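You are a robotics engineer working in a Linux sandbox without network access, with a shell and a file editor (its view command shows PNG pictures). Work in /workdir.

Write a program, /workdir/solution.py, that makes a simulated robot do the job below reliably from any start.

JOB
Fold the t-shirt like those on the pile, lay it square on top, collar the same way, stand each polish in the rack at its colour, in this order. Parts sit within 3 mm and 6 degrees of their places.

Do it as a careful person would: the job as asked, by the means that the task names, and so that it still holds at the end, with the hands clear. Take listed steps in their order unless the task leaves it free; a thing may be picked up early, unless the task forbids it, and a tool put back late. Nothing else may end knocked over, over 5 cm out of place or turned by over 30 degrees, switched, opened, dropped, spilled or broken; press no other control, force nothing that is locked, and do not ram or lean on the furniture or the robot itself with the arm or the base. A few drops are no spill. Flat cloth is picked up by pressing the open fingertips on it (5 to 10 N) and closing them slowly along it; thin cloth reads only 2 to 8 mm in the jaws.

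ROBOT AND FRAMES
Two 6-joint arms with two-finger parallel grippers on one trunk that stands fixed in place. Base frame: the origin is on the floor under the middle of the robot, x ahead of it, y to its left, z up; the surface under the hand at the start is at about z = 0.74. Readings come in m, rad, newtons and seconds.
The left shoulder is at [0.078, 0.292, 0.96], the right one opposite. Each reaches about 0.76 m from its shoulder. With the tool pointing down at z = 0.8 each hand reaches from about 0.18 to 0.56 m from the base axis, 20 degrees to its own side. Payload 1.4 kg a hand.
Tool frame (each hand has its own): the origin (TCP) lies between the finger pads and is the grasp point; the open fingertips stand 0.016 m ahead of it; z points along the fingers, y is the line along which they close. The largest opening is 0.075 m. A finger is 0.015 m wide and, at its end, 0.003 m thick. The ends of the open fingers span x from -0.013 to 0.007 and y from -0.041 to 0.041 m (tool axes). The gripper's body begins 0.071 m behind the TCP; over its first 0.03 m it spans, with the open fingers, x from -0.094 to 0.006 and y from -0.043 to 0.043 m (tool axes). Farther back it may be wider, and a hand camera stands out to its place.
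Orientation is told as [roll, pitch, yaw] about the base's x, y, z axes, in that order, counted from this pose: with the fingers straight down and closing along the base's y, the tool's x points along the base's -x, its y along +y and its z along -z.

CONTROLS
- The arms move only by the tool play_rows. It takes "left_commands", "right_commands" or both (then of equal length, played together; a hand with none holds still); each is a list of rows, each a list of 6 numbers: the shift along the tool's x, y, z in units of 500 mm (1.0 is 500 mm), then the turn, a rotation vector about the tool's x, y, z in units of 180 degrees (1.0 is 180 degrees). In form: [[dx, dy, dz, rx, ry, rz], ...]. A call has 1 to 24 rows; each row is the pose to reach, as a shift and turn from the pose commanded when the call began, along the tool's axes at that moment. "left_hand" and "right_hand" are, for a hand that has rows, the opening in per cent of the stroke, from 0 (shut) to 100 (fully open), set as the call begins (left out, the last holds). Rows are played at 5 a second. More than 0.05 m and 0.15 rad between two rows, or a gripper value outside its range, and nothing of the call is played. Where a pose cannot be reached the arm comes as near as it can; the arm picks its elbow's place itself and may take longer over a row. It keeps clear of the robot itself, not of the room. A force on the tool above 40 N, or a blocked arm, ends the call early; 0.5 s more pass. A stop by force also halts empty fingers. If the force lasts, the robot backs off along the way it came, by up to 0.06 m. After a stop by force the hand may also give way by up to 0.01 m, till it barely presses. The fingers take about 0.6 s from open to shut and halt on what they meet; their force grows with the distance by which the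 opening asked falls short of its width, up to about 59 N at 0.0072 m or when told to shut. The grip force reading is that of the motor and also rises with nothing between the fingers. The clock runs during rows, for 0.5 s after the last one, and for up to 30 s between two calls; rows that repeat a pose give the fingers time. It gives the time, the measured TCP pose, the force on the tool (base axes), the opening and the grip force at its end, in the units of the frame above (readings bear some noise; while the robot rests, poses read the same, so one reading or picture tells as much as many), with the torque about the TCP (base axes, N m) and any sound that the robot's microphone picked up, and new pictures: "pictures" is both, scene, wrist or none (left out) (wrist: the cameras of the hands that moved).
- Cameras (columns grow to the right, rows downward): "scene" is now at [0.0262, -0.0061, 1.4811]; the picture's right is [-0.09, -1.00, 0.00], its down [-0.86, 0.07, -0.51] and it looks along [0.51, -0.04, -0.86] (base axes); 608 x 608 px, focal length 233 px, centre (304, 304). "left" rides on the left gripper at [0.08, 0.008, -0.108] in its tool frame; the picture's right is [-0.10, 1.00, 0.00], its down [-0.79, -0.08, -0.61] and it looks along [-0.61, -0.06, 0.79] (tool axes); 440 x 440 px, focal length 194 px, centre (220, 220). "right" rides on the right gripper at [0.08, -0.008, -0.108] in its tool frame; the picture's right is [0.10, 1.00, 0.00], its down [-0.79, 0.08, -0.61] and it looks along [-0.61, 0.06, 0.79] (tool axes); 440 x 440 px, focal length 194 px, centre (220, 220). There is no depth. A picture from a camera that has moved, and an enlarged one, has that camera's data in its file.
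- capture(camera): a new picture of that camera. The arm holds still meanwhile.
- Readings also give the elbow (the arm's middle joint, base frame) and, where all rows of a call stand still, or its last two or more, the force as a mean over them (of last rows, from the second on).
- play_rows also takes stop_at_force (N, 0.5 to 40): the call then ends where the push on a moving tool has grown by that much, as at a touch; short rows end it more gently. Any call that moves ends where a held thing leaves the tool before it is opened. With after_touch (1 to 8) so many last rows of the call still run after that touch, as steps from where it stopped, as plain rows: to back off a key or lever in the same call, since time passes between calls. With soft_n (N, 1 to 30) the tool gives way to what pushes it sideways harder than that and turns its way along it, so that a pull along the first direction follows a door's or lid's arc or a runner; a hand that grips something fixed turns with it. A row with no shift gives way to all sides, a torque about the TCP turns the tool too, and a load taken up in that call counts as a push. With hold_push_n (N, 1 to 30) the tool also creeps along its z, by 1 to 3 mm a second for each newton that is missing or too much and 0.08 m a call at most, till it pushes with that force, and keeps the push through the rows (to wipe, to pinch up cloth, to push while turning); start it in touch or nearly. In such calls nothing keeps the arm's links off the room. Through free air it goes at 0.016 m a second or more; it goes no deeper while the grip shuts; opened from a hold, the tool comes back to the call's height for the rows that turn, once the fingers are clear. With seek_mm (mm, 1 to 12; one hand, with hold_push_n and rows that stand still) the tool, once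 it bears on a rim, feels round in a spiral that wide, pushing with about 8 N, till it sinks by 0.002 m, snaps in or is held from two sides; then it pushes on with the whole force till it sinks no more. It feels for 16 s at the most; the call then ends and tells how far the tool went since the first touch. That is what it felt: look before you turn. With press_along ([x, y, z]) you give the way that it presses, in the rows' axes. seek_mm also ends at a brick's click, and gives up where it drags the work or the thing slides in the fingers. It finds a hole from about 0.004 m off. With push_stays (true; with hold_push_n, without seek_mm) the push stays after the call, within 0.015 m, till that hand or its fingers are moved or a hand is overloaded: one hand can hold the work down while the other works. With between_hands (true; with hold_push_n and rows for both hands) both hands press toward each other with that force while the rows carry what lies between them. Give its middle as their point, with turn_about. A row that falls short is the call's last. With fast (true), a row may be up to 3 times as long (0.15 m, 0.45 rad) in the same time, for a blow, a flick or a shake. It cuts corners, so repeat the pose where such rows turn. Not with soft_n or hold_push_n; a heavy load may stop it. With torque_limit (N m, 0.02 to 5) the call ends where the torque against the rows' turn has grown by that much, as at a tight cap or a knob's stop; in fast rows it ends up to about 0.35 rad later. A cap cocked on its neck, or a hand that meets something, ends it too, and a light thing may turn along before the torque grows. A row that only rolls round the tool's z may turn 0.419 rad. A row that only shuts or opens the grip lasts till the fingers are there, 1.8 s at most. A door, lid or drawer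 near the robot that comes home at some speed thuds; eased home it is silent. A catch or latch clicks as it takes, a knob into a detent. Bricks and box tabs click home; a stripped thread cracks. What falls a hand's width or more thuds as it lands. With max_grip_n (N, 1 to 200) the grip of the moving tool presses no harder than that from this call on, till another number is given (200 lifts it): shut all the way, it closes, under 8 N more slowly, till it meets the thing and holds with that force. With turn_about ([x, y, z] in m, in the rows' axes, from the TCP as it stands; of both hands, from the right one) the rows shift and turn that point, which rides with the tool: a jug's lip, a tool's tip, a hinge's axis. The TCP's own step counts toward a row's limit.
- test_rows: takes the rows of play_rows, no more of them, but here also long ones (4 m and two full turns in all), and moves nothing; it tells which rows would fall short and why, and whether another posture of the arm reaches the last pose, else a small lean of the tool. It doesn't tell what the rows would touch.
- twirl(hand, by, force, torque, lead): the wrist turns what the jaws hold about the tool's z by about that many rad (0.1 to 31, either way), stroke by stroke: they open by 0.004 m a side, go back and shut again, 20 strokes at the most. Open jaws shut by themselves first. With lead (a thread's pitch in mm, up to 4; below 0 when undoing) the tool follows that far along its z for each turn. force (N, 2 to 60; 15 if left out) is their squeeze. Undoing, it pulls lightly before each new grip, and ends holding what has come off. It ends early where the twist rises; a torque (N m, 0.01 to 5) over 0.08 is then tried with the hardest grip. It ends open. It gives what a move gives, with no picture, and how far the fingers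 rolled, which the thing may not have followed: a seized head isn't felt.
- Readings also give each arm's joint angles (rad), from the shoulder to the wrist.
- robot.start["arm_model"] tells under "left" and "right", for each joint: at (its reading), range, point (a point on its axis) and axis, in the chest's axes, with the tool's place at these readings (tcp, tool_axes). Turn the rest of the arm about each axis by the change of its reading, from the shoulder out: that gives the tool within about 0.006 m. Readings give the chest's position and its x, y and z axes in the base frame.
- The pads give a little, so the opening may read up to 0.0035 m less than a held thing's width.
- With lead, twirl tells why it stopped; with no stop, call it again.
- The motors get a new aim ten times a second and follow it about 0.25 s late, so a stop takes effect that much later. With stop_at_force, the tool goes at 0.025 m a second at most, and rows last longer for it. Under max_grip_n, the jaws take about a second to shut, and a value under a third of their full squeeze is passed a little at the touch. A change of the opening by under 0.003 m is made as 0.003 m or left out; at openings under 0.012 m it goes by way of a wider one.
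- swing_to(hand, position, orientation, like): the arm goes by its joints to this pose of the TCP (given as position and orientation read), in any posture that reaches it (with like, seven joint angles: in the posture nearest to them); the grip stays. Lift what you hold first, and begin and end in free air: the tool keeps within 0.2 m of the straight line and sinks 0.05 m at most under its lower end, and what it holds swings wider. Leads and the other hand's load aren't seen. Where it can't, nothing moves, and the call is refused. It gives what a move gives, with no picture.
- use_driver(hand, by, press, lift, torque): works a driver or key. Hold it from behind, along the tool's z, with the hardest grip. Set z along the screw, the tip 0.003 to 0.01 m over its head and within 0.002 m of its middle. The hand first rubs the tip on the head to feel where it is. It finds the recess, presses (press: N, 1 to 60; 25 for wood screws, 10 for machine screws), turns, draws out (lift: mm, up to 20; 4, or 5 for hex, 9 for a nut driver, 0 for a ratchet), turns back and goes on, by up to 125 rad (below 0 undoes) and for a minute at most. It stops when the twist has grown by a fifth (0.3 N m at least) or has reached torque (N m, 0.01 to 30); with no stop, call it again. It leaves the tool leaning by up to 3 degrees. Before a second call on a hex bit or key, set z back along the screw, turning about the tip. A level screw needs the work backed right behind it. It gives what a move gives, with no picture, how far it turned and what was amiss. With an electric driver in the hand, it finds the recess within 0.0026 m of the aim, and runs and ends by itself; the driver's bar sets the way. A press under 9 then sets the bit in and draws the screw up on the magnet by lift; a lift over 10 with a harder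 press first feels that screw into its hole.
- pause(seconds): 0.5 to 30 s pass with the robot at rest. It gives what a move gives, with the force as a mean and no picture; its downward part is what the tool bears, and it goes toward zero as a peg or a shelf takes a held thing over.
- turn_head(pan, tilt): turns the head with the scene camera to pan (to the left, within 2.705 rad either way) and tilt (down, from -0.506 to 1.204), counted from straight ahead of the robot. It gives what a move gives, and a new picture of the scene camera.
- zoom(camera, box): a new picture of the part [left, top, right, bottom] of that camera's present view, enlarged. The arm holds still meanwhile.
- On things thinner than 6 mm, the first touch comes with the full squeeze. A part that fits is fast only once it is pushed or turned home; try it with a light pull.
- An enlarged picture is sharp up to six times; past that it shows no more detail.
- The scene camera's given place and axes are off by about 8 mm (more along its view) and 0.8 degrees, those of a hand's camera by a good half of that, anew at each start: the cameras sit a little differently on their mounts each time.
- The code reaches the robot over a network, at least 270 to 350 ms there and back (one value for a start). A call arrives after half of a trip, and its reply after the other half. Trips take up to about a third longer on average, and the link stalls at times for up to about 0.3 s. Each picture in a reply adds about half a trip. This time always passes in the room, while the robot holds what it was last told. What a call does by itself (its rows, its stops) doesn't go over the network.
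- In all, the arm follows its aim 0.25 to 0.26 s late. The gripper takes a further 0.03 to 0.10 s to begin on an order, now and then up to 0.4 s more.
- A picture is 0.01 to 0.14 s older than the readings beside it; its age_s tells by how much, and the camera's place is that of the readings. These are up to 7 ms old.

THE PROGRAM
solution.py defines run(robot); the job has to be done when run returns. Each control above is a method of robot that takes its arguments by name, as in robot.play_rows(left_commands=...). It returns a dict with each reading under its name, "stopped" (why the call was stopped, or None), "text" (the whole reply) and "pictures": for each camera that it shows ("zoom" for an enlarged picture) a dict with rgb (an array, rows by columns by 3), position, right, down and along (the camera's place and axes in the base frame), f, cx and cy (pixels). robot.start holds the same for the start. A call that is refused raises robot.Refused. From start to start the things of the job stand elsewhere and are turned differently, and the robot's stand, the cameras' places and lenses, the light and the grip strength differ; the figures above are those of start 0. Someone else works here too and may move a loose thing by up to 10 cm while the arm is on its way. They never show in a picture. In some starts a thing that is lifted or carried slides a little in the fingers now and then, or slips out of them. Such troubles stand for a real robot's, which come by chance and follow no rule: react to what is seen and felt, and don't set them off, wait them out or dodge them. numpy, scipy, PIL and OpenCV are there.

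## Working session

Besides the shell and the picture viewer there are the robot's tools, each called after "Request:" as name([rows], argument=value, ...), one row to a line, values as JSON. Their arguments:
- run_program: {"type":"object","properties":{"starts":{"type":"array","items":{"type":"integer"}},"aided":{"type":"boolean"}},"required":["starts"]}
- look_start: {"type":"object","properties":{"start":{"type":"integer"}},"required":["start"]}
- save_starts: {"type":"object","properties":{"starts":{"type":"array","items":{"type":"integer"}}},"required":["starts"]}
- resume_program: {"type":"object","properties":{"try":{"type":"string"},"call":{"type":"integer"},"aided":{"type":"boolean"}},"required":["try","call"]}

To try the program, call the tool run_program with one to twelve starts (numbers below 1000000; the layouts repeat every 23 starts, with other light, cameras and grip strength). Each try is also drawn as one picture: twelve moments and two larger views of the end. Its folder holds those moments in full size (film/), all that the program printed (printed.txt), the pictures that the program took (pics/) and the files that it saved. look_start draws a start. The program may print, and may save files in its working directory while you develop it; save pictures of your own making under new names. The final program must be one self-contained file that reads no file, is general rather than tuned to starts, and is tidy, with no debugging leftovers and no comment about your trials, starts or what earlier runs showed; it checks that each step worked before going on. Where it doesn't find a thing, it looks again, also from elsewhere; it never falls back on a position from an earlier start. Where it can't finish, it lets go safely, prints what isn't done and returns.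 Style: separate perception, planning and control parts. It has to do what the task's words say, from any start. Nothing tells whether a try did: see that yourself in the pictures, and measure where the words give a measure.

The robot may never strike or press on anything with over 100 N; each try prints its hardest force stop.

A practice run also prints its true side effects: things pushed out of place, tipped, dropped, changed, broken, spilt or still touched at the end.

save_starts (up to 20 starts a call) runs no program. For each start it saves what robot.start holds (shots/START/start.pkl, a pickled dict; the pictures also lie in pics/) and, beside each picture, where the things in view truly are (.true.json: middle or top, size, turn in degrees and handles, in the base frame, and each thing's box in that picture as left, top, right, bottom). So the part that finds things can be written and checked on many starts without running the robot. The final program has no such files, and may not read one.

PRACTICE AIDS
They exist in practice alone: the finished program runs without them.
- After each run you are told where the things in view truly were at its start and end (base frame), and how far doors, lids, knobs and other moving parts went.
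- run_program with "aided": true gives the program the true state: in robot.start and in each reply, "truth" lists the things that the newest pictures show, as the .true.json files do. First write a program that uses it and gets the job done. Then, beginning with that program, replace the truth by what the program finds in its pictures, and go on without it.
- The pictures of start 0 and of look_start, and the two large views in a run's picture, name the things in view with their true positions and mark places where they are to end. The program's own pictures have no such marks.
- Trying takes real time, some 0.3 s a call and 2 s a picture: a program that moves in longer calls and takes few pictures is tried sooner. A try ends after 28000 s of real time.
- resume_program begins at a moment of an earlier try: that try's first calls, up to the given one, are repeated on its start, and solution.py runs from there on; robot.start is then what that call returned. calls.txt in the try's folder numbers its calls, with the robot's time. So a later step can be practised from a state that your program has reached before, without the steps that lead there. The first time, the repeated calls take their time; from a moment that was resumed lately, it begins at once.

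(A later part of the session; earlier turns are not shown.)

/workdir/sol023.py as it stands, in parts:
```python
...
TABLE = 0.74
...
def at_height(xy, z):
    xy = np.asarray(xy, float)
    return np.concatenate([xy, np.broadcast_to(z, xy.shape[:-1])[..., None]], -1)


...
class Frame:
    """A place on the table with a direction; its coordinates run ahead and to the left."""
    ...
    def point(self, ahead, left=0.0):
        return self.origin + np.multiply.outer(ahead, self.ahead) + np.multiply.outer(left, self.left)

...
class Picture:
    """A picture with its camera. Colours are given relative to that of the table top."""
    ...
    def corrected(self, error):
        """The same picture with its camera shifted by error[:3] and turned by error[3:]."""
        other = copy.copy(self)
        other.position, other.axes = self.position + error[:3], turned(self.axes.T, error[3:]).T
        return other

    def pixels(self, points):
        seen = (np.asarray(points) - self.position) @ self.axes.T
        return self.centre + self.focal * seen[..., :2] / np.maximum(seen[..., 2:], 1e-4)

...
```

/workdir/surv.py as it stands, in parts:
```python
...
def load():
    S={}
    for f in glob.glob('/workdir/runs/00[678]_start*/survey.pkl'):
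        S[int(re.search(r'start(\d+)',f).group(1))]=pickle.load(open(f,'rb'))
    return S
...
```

Request:
run_program(starts=[0,1,2,9], aided=true)

```text
start 0: the program ran to its end; ended at 53 s after 26 calls; force stops 0; side effects: none; picture: runs/024_start0/film.png
truly, at the start (base frame, m): green t-shirt middle [0.524, -0.14, 0.742], its own corners (two of the hem, then the upper outer ends) [[0.264, 0.042, 0.742], [0.264, -0.322, 0.743], [0.651, -0.415, 0.743], [0.651, 0.134, 0.743]], the middle of its top edge [0.748, -0.14, 0.742], 100% lying open; party rack middle [0.665, 0.279, 0.75], turned -38.0 degrees; party polish middle [0.597, 0.154, 0.766], turned -81.0 degrees; party polish middle [0.514, 0.343, 0.766], turned 145.0 degrees; party polish middle [0.514, 0.15, 0.766], turned -52.0 degrees; party polish middle [0.415, 0.123, 0.766], turned -143.0 degrees; party polish middle [0.452, 0.228, 0.766], turned 179.0 degrees
truly, at the end (base frame, m): green t-shirt middle [0.524, -0.14, 0.742], its own corners (two of the hem, then the upper outer ends) [[0.264, 0.042, 0.742], [0.264, -0.322, 0.743], [0.651, -0.415, 0.743], [0.651, 0.134, 0.743]], the middle of its top edge [0.748, -0.14, 0.742], 100% lying open; party rack middle [0.665, 0.279, 0.75], turned -38.0 degrees; party polish middle [0.597, 0.154, 0.766], turned -81.0 degrees; party polish middle [0.514, 0.343, 0.766], turned 145.0 degrees; party polish middle [0.514, 0.15, 0.766], turned -52.0 degrees; party polish middle [0.415, 0.123, 0.766], turned -143.0 degrees; party polish middle [0.452, 0.228, 0.766], turned 179.0 degrees; folded green t-shirt middle [0.479, -0.576, 0.771], turned -85.0 degrees; folded green t-shirt middle [0.478, -0.568, 0.75], turned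 -87.0 degrees

start 1: the program ran to its end; ended at 58 s after 26 calls; force stops 0; side effects: none; picture: runs/024_start1/film.png
truly, at the start (base frame, m): green t-shirt middle [0.474, -0.14, 0.742], its own corners (two of the hem, then the upper outer ends) [[0.214, 0.042, 0.742], [0.214, -0.322, 0.743], [0.601, -0.415, 0.743], [0.601, 0.134, 0.743]], the middle of its top edge [0.698, -0.14, 0.742], 100% lying open; party rack middle [0.635, 0.263, 0.75], turned -119.0 degrees; party polish middle [0.43, 0.134, 0.766], turned -119.0 degrees; party polish middle [0.46, 0.405, 0.766], turned -133.0 degrees; party polish middle [0.395, 0.313, 0.766], turned 53.0 degrees; party polish middle [0.4, 0.182, 0.766], turned -104.0 degrees; party polish middle [0.423, 0.23, 0.766], turned 84.0 degrees
truly, at the end (base frame, m): green t-shirt middle [0.474, -0.14, 0.742], its own corners (two of the hem, then the upper outer ends) [[0.214, 0.042, 0.742], [0.214, -0.322, 0.743], [0.601, -0.415, 0.743], [0.601, 0.134, 0.743]], the middle of its top edge [0.698, -0.14, 0.742], 100% lying open; party rack middle [0.635, 0.263, 0.75], turned -119.0 degrees; party polish middle [0.43, 0.134, 0.766], turned -119.0 degrees; party polish middle [0.46, 0.405, 0.766], turned -133.0 degrees; party polish middle [0.395, 0.313, 0.766], turned 53.0 degrees; party polish middle [0.4, 0.182, 0.766], turned -104.0 degrees; party polish middle [0.423, 0.23, 0.766], turned 84.0 degrees; folded green t-shirt middle [0.429, -0.576, 0.771], turned -101.0 degrees; folded green t-shirt middle [0.429, -0.578, 0.75], turned -104.0 degrees

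start 2: the program ran to its end; ended at 54 s after 26 calls; force stops 0; side effects: none; picture: runs/024_start2/film.png
truly, at the start (base frame, m): green t-shirt middle [0.524, -0.14, 0.742], its own corners (two of the hem, then the upper outer ends) [[0.264, 0.042, 0.742], [0.264, -0.322, 0.743], [0.651, -0.414, 0.743], [0.651, 0.134, 0.743]], the middle of its top edge [0.748, -0.14, 0.742], 100% lying open; party rack middle [0.618, 0.291, 0.75], turned 122.0 degrees; party polish middle [0.403, 0.13, 0.766], turned -125.0 degrees; party polish middle [0.461, 0.252, 0.766], turned -101.0 degrees; party polish middle [0.411, 0.31, 0.766], turned 132.0 degrees; party polish middle [0.454, 0.127, 0.766], turned 166.0 degrees; party polish middle [0.298, 0.149, 0.766], turned 95.0 degrees
truly, at the end (base frame, m): green t-shirt middle [0.524, -0.14, 0.742], its own corners (two of the hem, then the upper outer ends) [[0.264, 0.042, 0.742], [0.264, -0.322, 0.743], [0.651, -0.414, 0.743], [0.651, 0.134, 0.743]], the middle of its top edge [0.748, -0.14, 0.742], 100% lying open; party rack middle [0.618, 0.291, 0.75], turned 122.0 degrees; party polish middle [0.403, 0.13, 0.766], turned -125.0 degrees; party polish middle [0.461, 0.252, 0.766], turned -101.0 degrees; party polish middle [0.411, 0.31, 0.766], turned 132.0 degrees; party polish middle [0.454, 0.127, 0.766], turned 166.0 degrees; party polish middle [0.298, 0.149, 0.766], turned 95.0 degrees; folded green t-shirt middle [0.421, -0.566, 0.771], turned -93.0 degrees; folded green t-shirt middle [0.418, -0.566, 0.75], turned -95.0 degrees

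start 9: the program ran to its end; ended at 60 s after 26 calls; force stops 0; side effects: none; picture: runs/024_start9/film.png
truly, at the start (base frame, m): green t-shirt middle [0.524, -0.14, 0.742], its own corners (two of the hem, then the upper outer ends) [[0.264, 0.042, 0.742], [0.264, -0.322, 0.743], [0.651, -0.415, 0.743], [0.651, 0.134, 0.743]], the middle of its top edge [0.748, -0.14, 0.742], 100% lying open; party rack middle [0.65, 0.244, 0.75], turned -108.0 degrees; party polish middle [0.386, 0.123, 0.766], turned -107.0 degrees; party polish middle [0.456, 0.318, 0.766], turned 63.0 degrees; party polish middle [0.354, 0.316, 0.766], turned -3.0 degrees; party polish middle [0.526, 0.242, 0.766], turned 148.0 degrees; party polish middle [0.423, 0.267, 0.766], turned 16.0 degrees
truly, at the end (base frame, m): green t-shirt middle [0.524, -0.14, 0.742], its own corners (two of the hem, then the upper outer ends) [[0.264, 0.042, 0.742], [0.264, -0.322, 0.743], [0.651, -0.415, 0.743], [0.651, 0.134, 0.743]], the middle of its top edge [0.748, -0.14, 0.742], 100% lying open; party rack middle [0.65, 0.244, 0.75], turned -108.0 degrees; party polish middle [0.386, 0.123, 0.766], turned -107.0 degrees; party polish middle [0.456, 0.318, 0.766], turned 63.0 degrees; party polish middle [0.354, 0.316, 0.766], turned -3.0 degrees; party polish middle [0.526, 0.242, 0.766], turned 148.0 degrees; party polish middle [0.423, 0.267, 0.766], turned 16.0 degrees; folded green t-shirt middle [0.53, -0.586, 0.771], turned -110.0 degrees; folded green t-shirt middle [0.528, -0.581, 0.75], turned -113.0 degrees
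```

```bash
cd /workdir; for s in 0 1 2 9; do echo == $s; grep -n -A22 CORNER runs/024_start$s/log.txt | cut -c1-150 | grep -v "truth {'name': 'green" | head -22; done; ls runs/024_start0/pics
```

```text
== 0
21:CORNER F(0.3397,-0.4745,-39.5) 35 200
22-  35.3 run:1091 r9 p [ 0.352 -0.485  0.772] err [ 1 -1  2] rot [0 0 0] F [ 0 -1  1] gap 74.9 0 
23-  37.0 run:1092 r4 p [ 0.352 -0.485  0.75 ] err [ 1 -1  2] rot [0 0 0] F [0 0 1] gap 74.9 0 
24-  39.4 run:1093 r3 p [ 0.354 -0.484  0.751] err [2 0 3] rot [ 0 -1  0] F [1 1 2] gap 0.0 45 
25-  41.1 run:1094 r3 p [ 0.354 -0.484  0.751] err [2 0 3] rot [ 0 -1  0] F [0 0 2] gap 0.0 45 
26-  43.3 run:1095 r5 p [ 0.376 -0.453  0.748] err [-1  0  0] rot [0 0 0] F [-2  1  0] gap 0.0 45 
27-  45.2 run:1096 r4 p [ 0.352 -0.435  0.746] err [-2 -1 -2] rot [0 0 0] F [ 3 -2 -3] gap 0.0 45 
28-  46.9 run:1097 r3 p [ 0.355 -0.428  0.747] err [-1  2 -1] rot [0 0 0] F [ 4 -1 -2] gap 0.0 46 
29-  48.9 run:1098 r2 p [ 0.356 -0.429  0.748] err [0 1 0] rot [0 0 0] F [ 1  0 -1] gap 74.9 0 
30-  50.1 run:1099 r2 p [ 0.354 -0.43   0.839] err [-2  0 -1] rot [0 0 0] F [ 1  1 -2] gap 74.9 0 
31-  52.8 run:1100 r9 p [ 0.157 -0.637  0.935] err [-3  3  5] rot [0 0 0] F [-2  7 -3] gap 74.9 0 
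33-   truth {'name': 'folded green t-shirt', 'centre': [0.479, -0.576, 0.771], 'size': [0.215, 0.244, 0.021], 'yaw': -85.0, 'tilt': 0, 'foot_top_z': [
34-   truth {'name': 'folded green t-shirt', 'centre': [0.478, -0.568, 0.75], 'size': [0.215, 0.244, 0.021], 'yaw': -87.0, 'tilt': 0, 'foot_top_z': [0
35-PILE F(0.4776,-0.5755,5.5) expected F(0.4714,-0.5698,5.5) 0.962945818901062
== 1
21:CORNER F(0.3295,-0.4380,-57.2) 42 25
22-  36.7 run:1091 r10 p [ 0.339 -0.451  0.772] err [ 1 -1  2] rot [ 0 -1  0] F [1 0 3] gap 74.9 0 
23-  38.4 run:1092 r4 p [ 0.339 -0.451  0.749] err [1 0 1] rot [0 0 0] F [ 0 -1  1] gap 74.9 0 
24-  43.6 run:1093 r3 p [ 0.336 -0.45   0.747] err [-1  1 -1] rot [0 0 0] F [-1  0  0] gap 0.0 0 
25-  45.4 run:1094 r3 p [ 0.336 -0.45   0.747] err [-1  1 -1] rot [0 0 0] F [-1  1  1] gap 0.0 0 
26-  47.7 run:1095 r5 p [ 0.372 -0.43   0.749] err [ 1 -1  1] rot [0 0 0] F [-1  0  3] gap 0.0 0 
27-  49.5 run:1096 r3 p [ 0.356 -0.404  0.747] err [ 1 -1 -1] rot [0 0 0] F [ 3 -2 -5] gap 0.0 0 
28-  51.3 run:1097 r3 p [ 0.36  -0.4    0.747] err [ 1  0 -1] rot [0 0 0] F [2 2 1] gap 0.0 0 
29-  53.4 run:1098 r2 p [ 0.359 -0.399  0.747] err [ 0  1 -1] rot [0 0 0] F [ 0  1 -2] gap 74.5 0 
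30-  54.6 run:1099 r2 p [ 0.358 -0.4    0.838] err [-1  0 -2] rot [0 0 0] F [ 1  2 -3] gap 74.5 0 
31-  57.3 run:1100 r9 p [ 0.161 -0.64   0.93 ] err [1 0 0] rot [0 0 0] F [0 2 1] gap 74.5 0 
33-   truth {'name': 'folded green t-shirt', 'centre': [0.429, -0.576, 0.771], 'size': [0.215, 0.244, 0.021], 'yaw': -101.0, 'tilt': 0, 'foot_top_z': 
34-   truth {'name': 'folded green t-shirt', 'centre': [0.429, -0.578, 0.75], 'size': [0.215, 0.244, 0.021], 'yaw': -104.0, 'tilt': 0, 'foot_top_z': [
35-PILE F(0.4309,-0.5762,-10.8) expected F(0.4261,-0.5688,-12.2) 0.9670583009719849
== 2
21:CORNER F(0.3005,-0.4471,-48.3) 25 200
22-  36.4 run:1091 r10 p [ 0.312 -0.458  0.771] err [1 0 1] rot [0 0 0] F [ 1 -1  4] gap 75.0 0 
23-  38.0 run:1092 r4 p [ 0.311 -0.458  0.749] err [1 0 1] rot [0 0 0] F [0 1 0] gap 75.0 0 
24-  40.1 run:1093 r3 p [ 0.31  -0.459  0.749] err [0 0 1] rot [0 0 0] F [0 0 1] gap 0.0 39 
25-  41.9 run:1094 r3 p [ 0.31  -0.459  0.749] err [0 0 1] rot [0 0 0] F [-1  1  1] gap 0.0 39 
26-  43.9 run:1095 r4 p [ 0.34  -0.432  0.749] err [-1 -1  0] rot [0 0 0] F [-7  0  2] gap 0.0 39 
27-  45.7 run:1096 r3 p [ 0.319 -0.41   0.746] err [-1 -1 -2] rot [0 0 0] F [ 1 -1  0] gap 0.0 38 
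28-  47.6 run:1097 r3 p [ 0.324 -0.405  0.748] err [0 0 0] rot [0 0 0] F [ 2 -2  0] gap 0.0 39 
29-  49.6 run:1098 r2 p [ 0.322 -0.405  0.747] err [-1  0 -1] rot [0 0 0] F [ 0  1 -1] gap 75.0 0 
30-  50.9 run:1099 r2 p [ 0.323 -0.404  0.838] err [ 0  1 -2] rot [0 0 0] F [-1  0 -3] gap 75.0 0 
31-  53.3 run:1100 r8 p [ 0.161 -0.639  0.93 ] err [1 1 0] rot [0 0 0] F [-4  8 -4] gap 75.0 0 
33-   truth {'name': 'folded green t-shirt', 'centre': [0.421, -0.566, 0.771], 'size': [0.215, 0.244, 0.021], 'yaw': -93.0, 'tilt': 0, 'foot_top_z': [
34-   truth {'name': 'folded green t-shirt', 'centre': [0.418, -0.566, 0.75], 'size': [0.215, 0.244, 0.021], 'yaw': -95.0, 'tilt': 0, 'foot_top_z': [0
35-PILE F(0.4201,-0.5662,-2.9) expected F(0.4160,-0.5615,-3.3) 0.9712252616882324
== 9
21:CORNER F(0.4435,-0.4382,-63.9) 40 12
22-  37.3 run:1091 r12 p [ 0.453 -0.449  0.776] err [3 2 6] rot [0 0 0] F [0 0 3] gap 75.0 0 
23-  39.0 run:1092 r4 p [ 0.453 -0.45   0.752] err [3 2 4] rot [0 0 0] F [0 0 0] gap 75.0 0 
24-  45.2 run:1093 r3 p [ 0.45  -0.449  0.749] err [0 2 1] rot [0 0 0] F [-2  1  1] gap 0.5 0 
25-  47.0 run:1094 r3 p [ 0.451 -0.449  0.749] err [0 2 1] rot [0 0 0] F [-1  1  0] gap 0.5 0 
26-  49.0 run:1095 r4 p [ 0.488 -0.434  0.75 ] err [2 0 2] rot [0 0 1] F [-4  0  1] gap 0.5 0 
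27-  50.8 run:1096 r3 p [ 0.474 -0.408  0.746] err [ 1 -1 -2] rot [0 0 0] F [ 2  0 -1] gap 0.5 0 
28-  52.7 run:1097 r3 p [ 0.476 -0.404  0.747] err [-1  0 -1] rot [0 0 0] F [ 5  2 -2] gap 0.5 0 
29-  54.9 run:1098 r2 p [ 0.476 -0.404  0.747] err [ 0  0 -1] rot [0 0 0] F [ 0  0 -1] gap 75.0 0 
30-  56.2 run:1099 r2 p [ 0.476 -0.404  0.838] err [-1  0 -2] rot [0 0 0] F [-2  0 -3] gap 75.0 0 
31-  59.3 run:1100 r11 p [ 0.161 -0.637  0.931] err [1 3 1] rot [0 0 0] F [-2  7 -2] gap 75.0 0 
33-   truth {'name': 'folded green t-shirt', 'centre': [0.53, -0.586, 0.771], 'size': [0.215, 0.244, 0.021], 'yaw': -110.0, 'tilt': 0, 'foot_top_z': [
34-   truth {'name': 'folded green t-shirt', 'centre': [0.528, -0.581, 0.75], 'size': [0.215, 0.244, 0.021], 'yaw': -113.0, 'tilt': 0, 'foot_top_z': [
35-PILE F(0.5282,-0.5849,-19.8) expected F(0.5241,-0.5794,-18.9) 0.9663825035095215
000_left.json
000_left.png
000_right.json
000_right.png
000_scene.json
000_scene.png
002_scene.json
002_scene.png
003_zoom.json
003_zoom.png
005_right.json
005_right.png
008_right.json
008_right.png
011_right.json
011_right.png
013_right.json
013_right.png
016_right.json
016_right.png
019_zoom.json
019_zoom.png
021_right.json
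021_right.png
023_right.json
023_right.png
023_scene.json
023_scene.png
024_right.json
024_right.png
024_scene.json
024_scene.png
025_right.json
025_right.png
025_scene.json
025_scene.png
026_right.json
026_right.png
026_scene.json
026_scene.png
027_right.json
027_right.png
027_scene.json
027_scene.png
032_zoom.json
032_zoom.png
```

```bash
cd /workdir && cat > lk.py <<'EOF'
import pickle, glob, numpy as np, cv2, sys
exec(''.join(open(f).read() for f in sorted(glob.glob('src/[a-d]_*.py'))))
def piles(truth):
    s = sorted([t for t in truth if t['name'].startswith('folded')], key=lambda t: t['centre'][2])
    return [Frame(t['centre'], t['yaw'] + 90) for t in s]
def looks(run, s):
    d = pickle.load(open(f'runs/{run}_start{s}/record.pkl', 'rb'))
    return [(c, Picture(z, col).corrected(err), z, piles(tr), clock) for c, z, col, err, tr, clock in d['looks']]
if __name__ == '__main__':
    ims = []
    for s in (1, 5, 11, 4):
        L = looks('023', s)
        k = [i for i, l in enumerate(L) if l[0] == 'fold_onto_pile'][-1]
        for i in (k, k + 2, len(L) - 1):
            c, p, z, P, clock = L[min(i, len(L) - 1)]
            im = z['rgb'].copy()
            for f in P[:1]:
                for a, b in ((1, 1), (1, -1), (-1, 1), (-1, -1)):
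                    cv2.circle(im, tuple(np.rint(p.pixels(at_height(f.point(a * 0.122, b * 0.1075), TABLE))).astype(int).tolist()), 3, (255, 0, 0), -1)
            ims.append(cv2.resize(im, (400, 400), interpolation=cv2.INTER_AREA))
    cv2.imwrite('m.png', np.vstack([np.hstack(ims[i:i + 3]) for i in range(0, 12, 3)])[..., ::-1])
EOF
python3 lk.py
```

```text
(no output)
```

View /workdir/m.png

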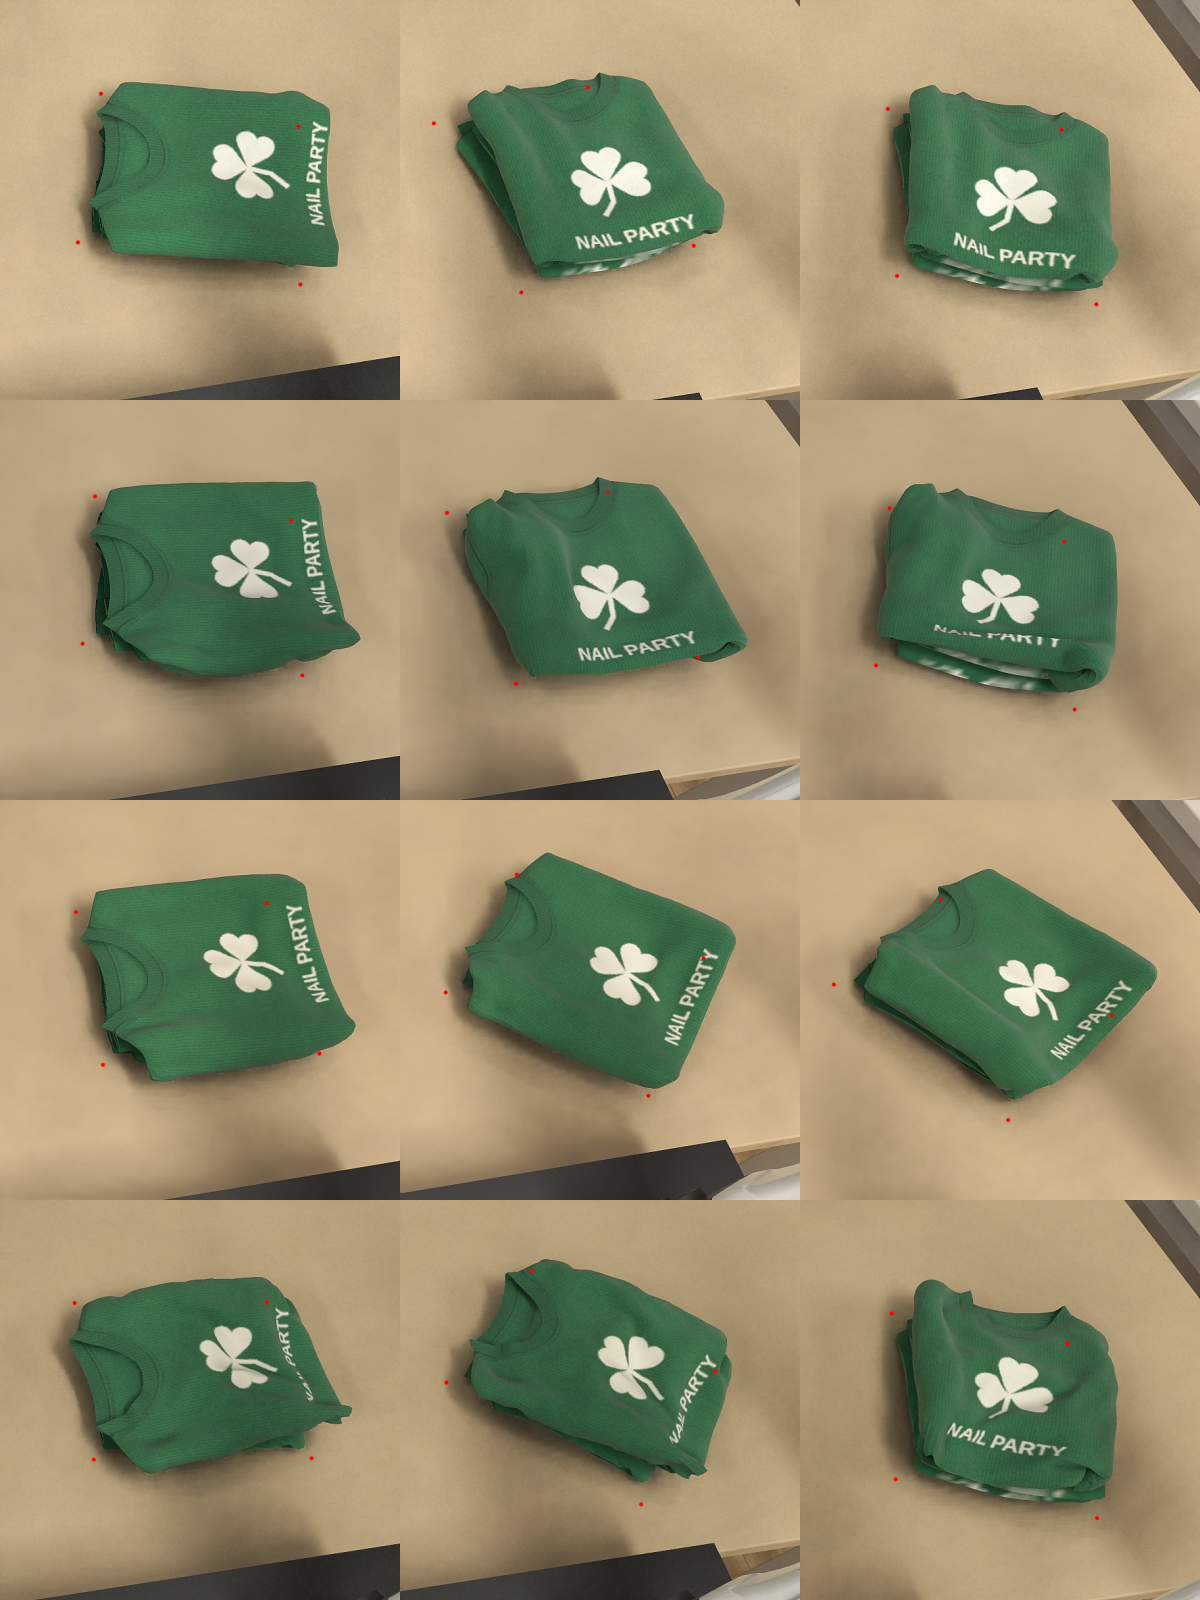

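```bash
cd /workdir && python3 - <<'EOF'
import cv2, numpy as np
d='runs/024_start0/pics/'
a=[cv2.resize(cv2.imread(d+f),(500,500)) for f in ('021_right.png','024_right.png')]
s=cv2.imread(d+'026_scene.png'); a.append(cv2.resize(s[250:400,370:520],(500,500),interpolation=cv2.INTER_CUBIC))
cv2.imwrite('m.png',np.hstack(a))
EOF
ls runs/024_start0/film | head -20; ls *.py *.png | head -80
```

```text
00_0s.png
01_6s.png
02_11s.png
03_24s.png
04_31s.png
05_37s.png
06_39s.png
07_41s.png
08_43s.png
09_47s.png
10_53s.png
11_53s.png
cal.py
crop.py
e1.py
e2.py
e3.py
e4.py
e5.py
e6.py
f1.py
f2.py
f3.py
f4.py
f5.py
f6.py
f7.py
fake.py
grid.py
hang.py
keys.py
kin.py
lay.py
lib0.py
lib1.py
lk.py
m.png
m0.png
m1.png
m_a_slid.png
m_a_strip.png
m_b_packet.png
m_b_staged.png
m_c_end.png
m_c_mid.png
m_d_nudge.png
mont.py
p1.py
pd.py
pl.py
sol023.py
solution.py
summ.py
surv.py
sv2.py
t1.py
t2.py
t3.py
t4.py
t5.py
t6.py
t7.py
t8.py
tv.py
x1.py
x2.py
x3.py
x4.py
```

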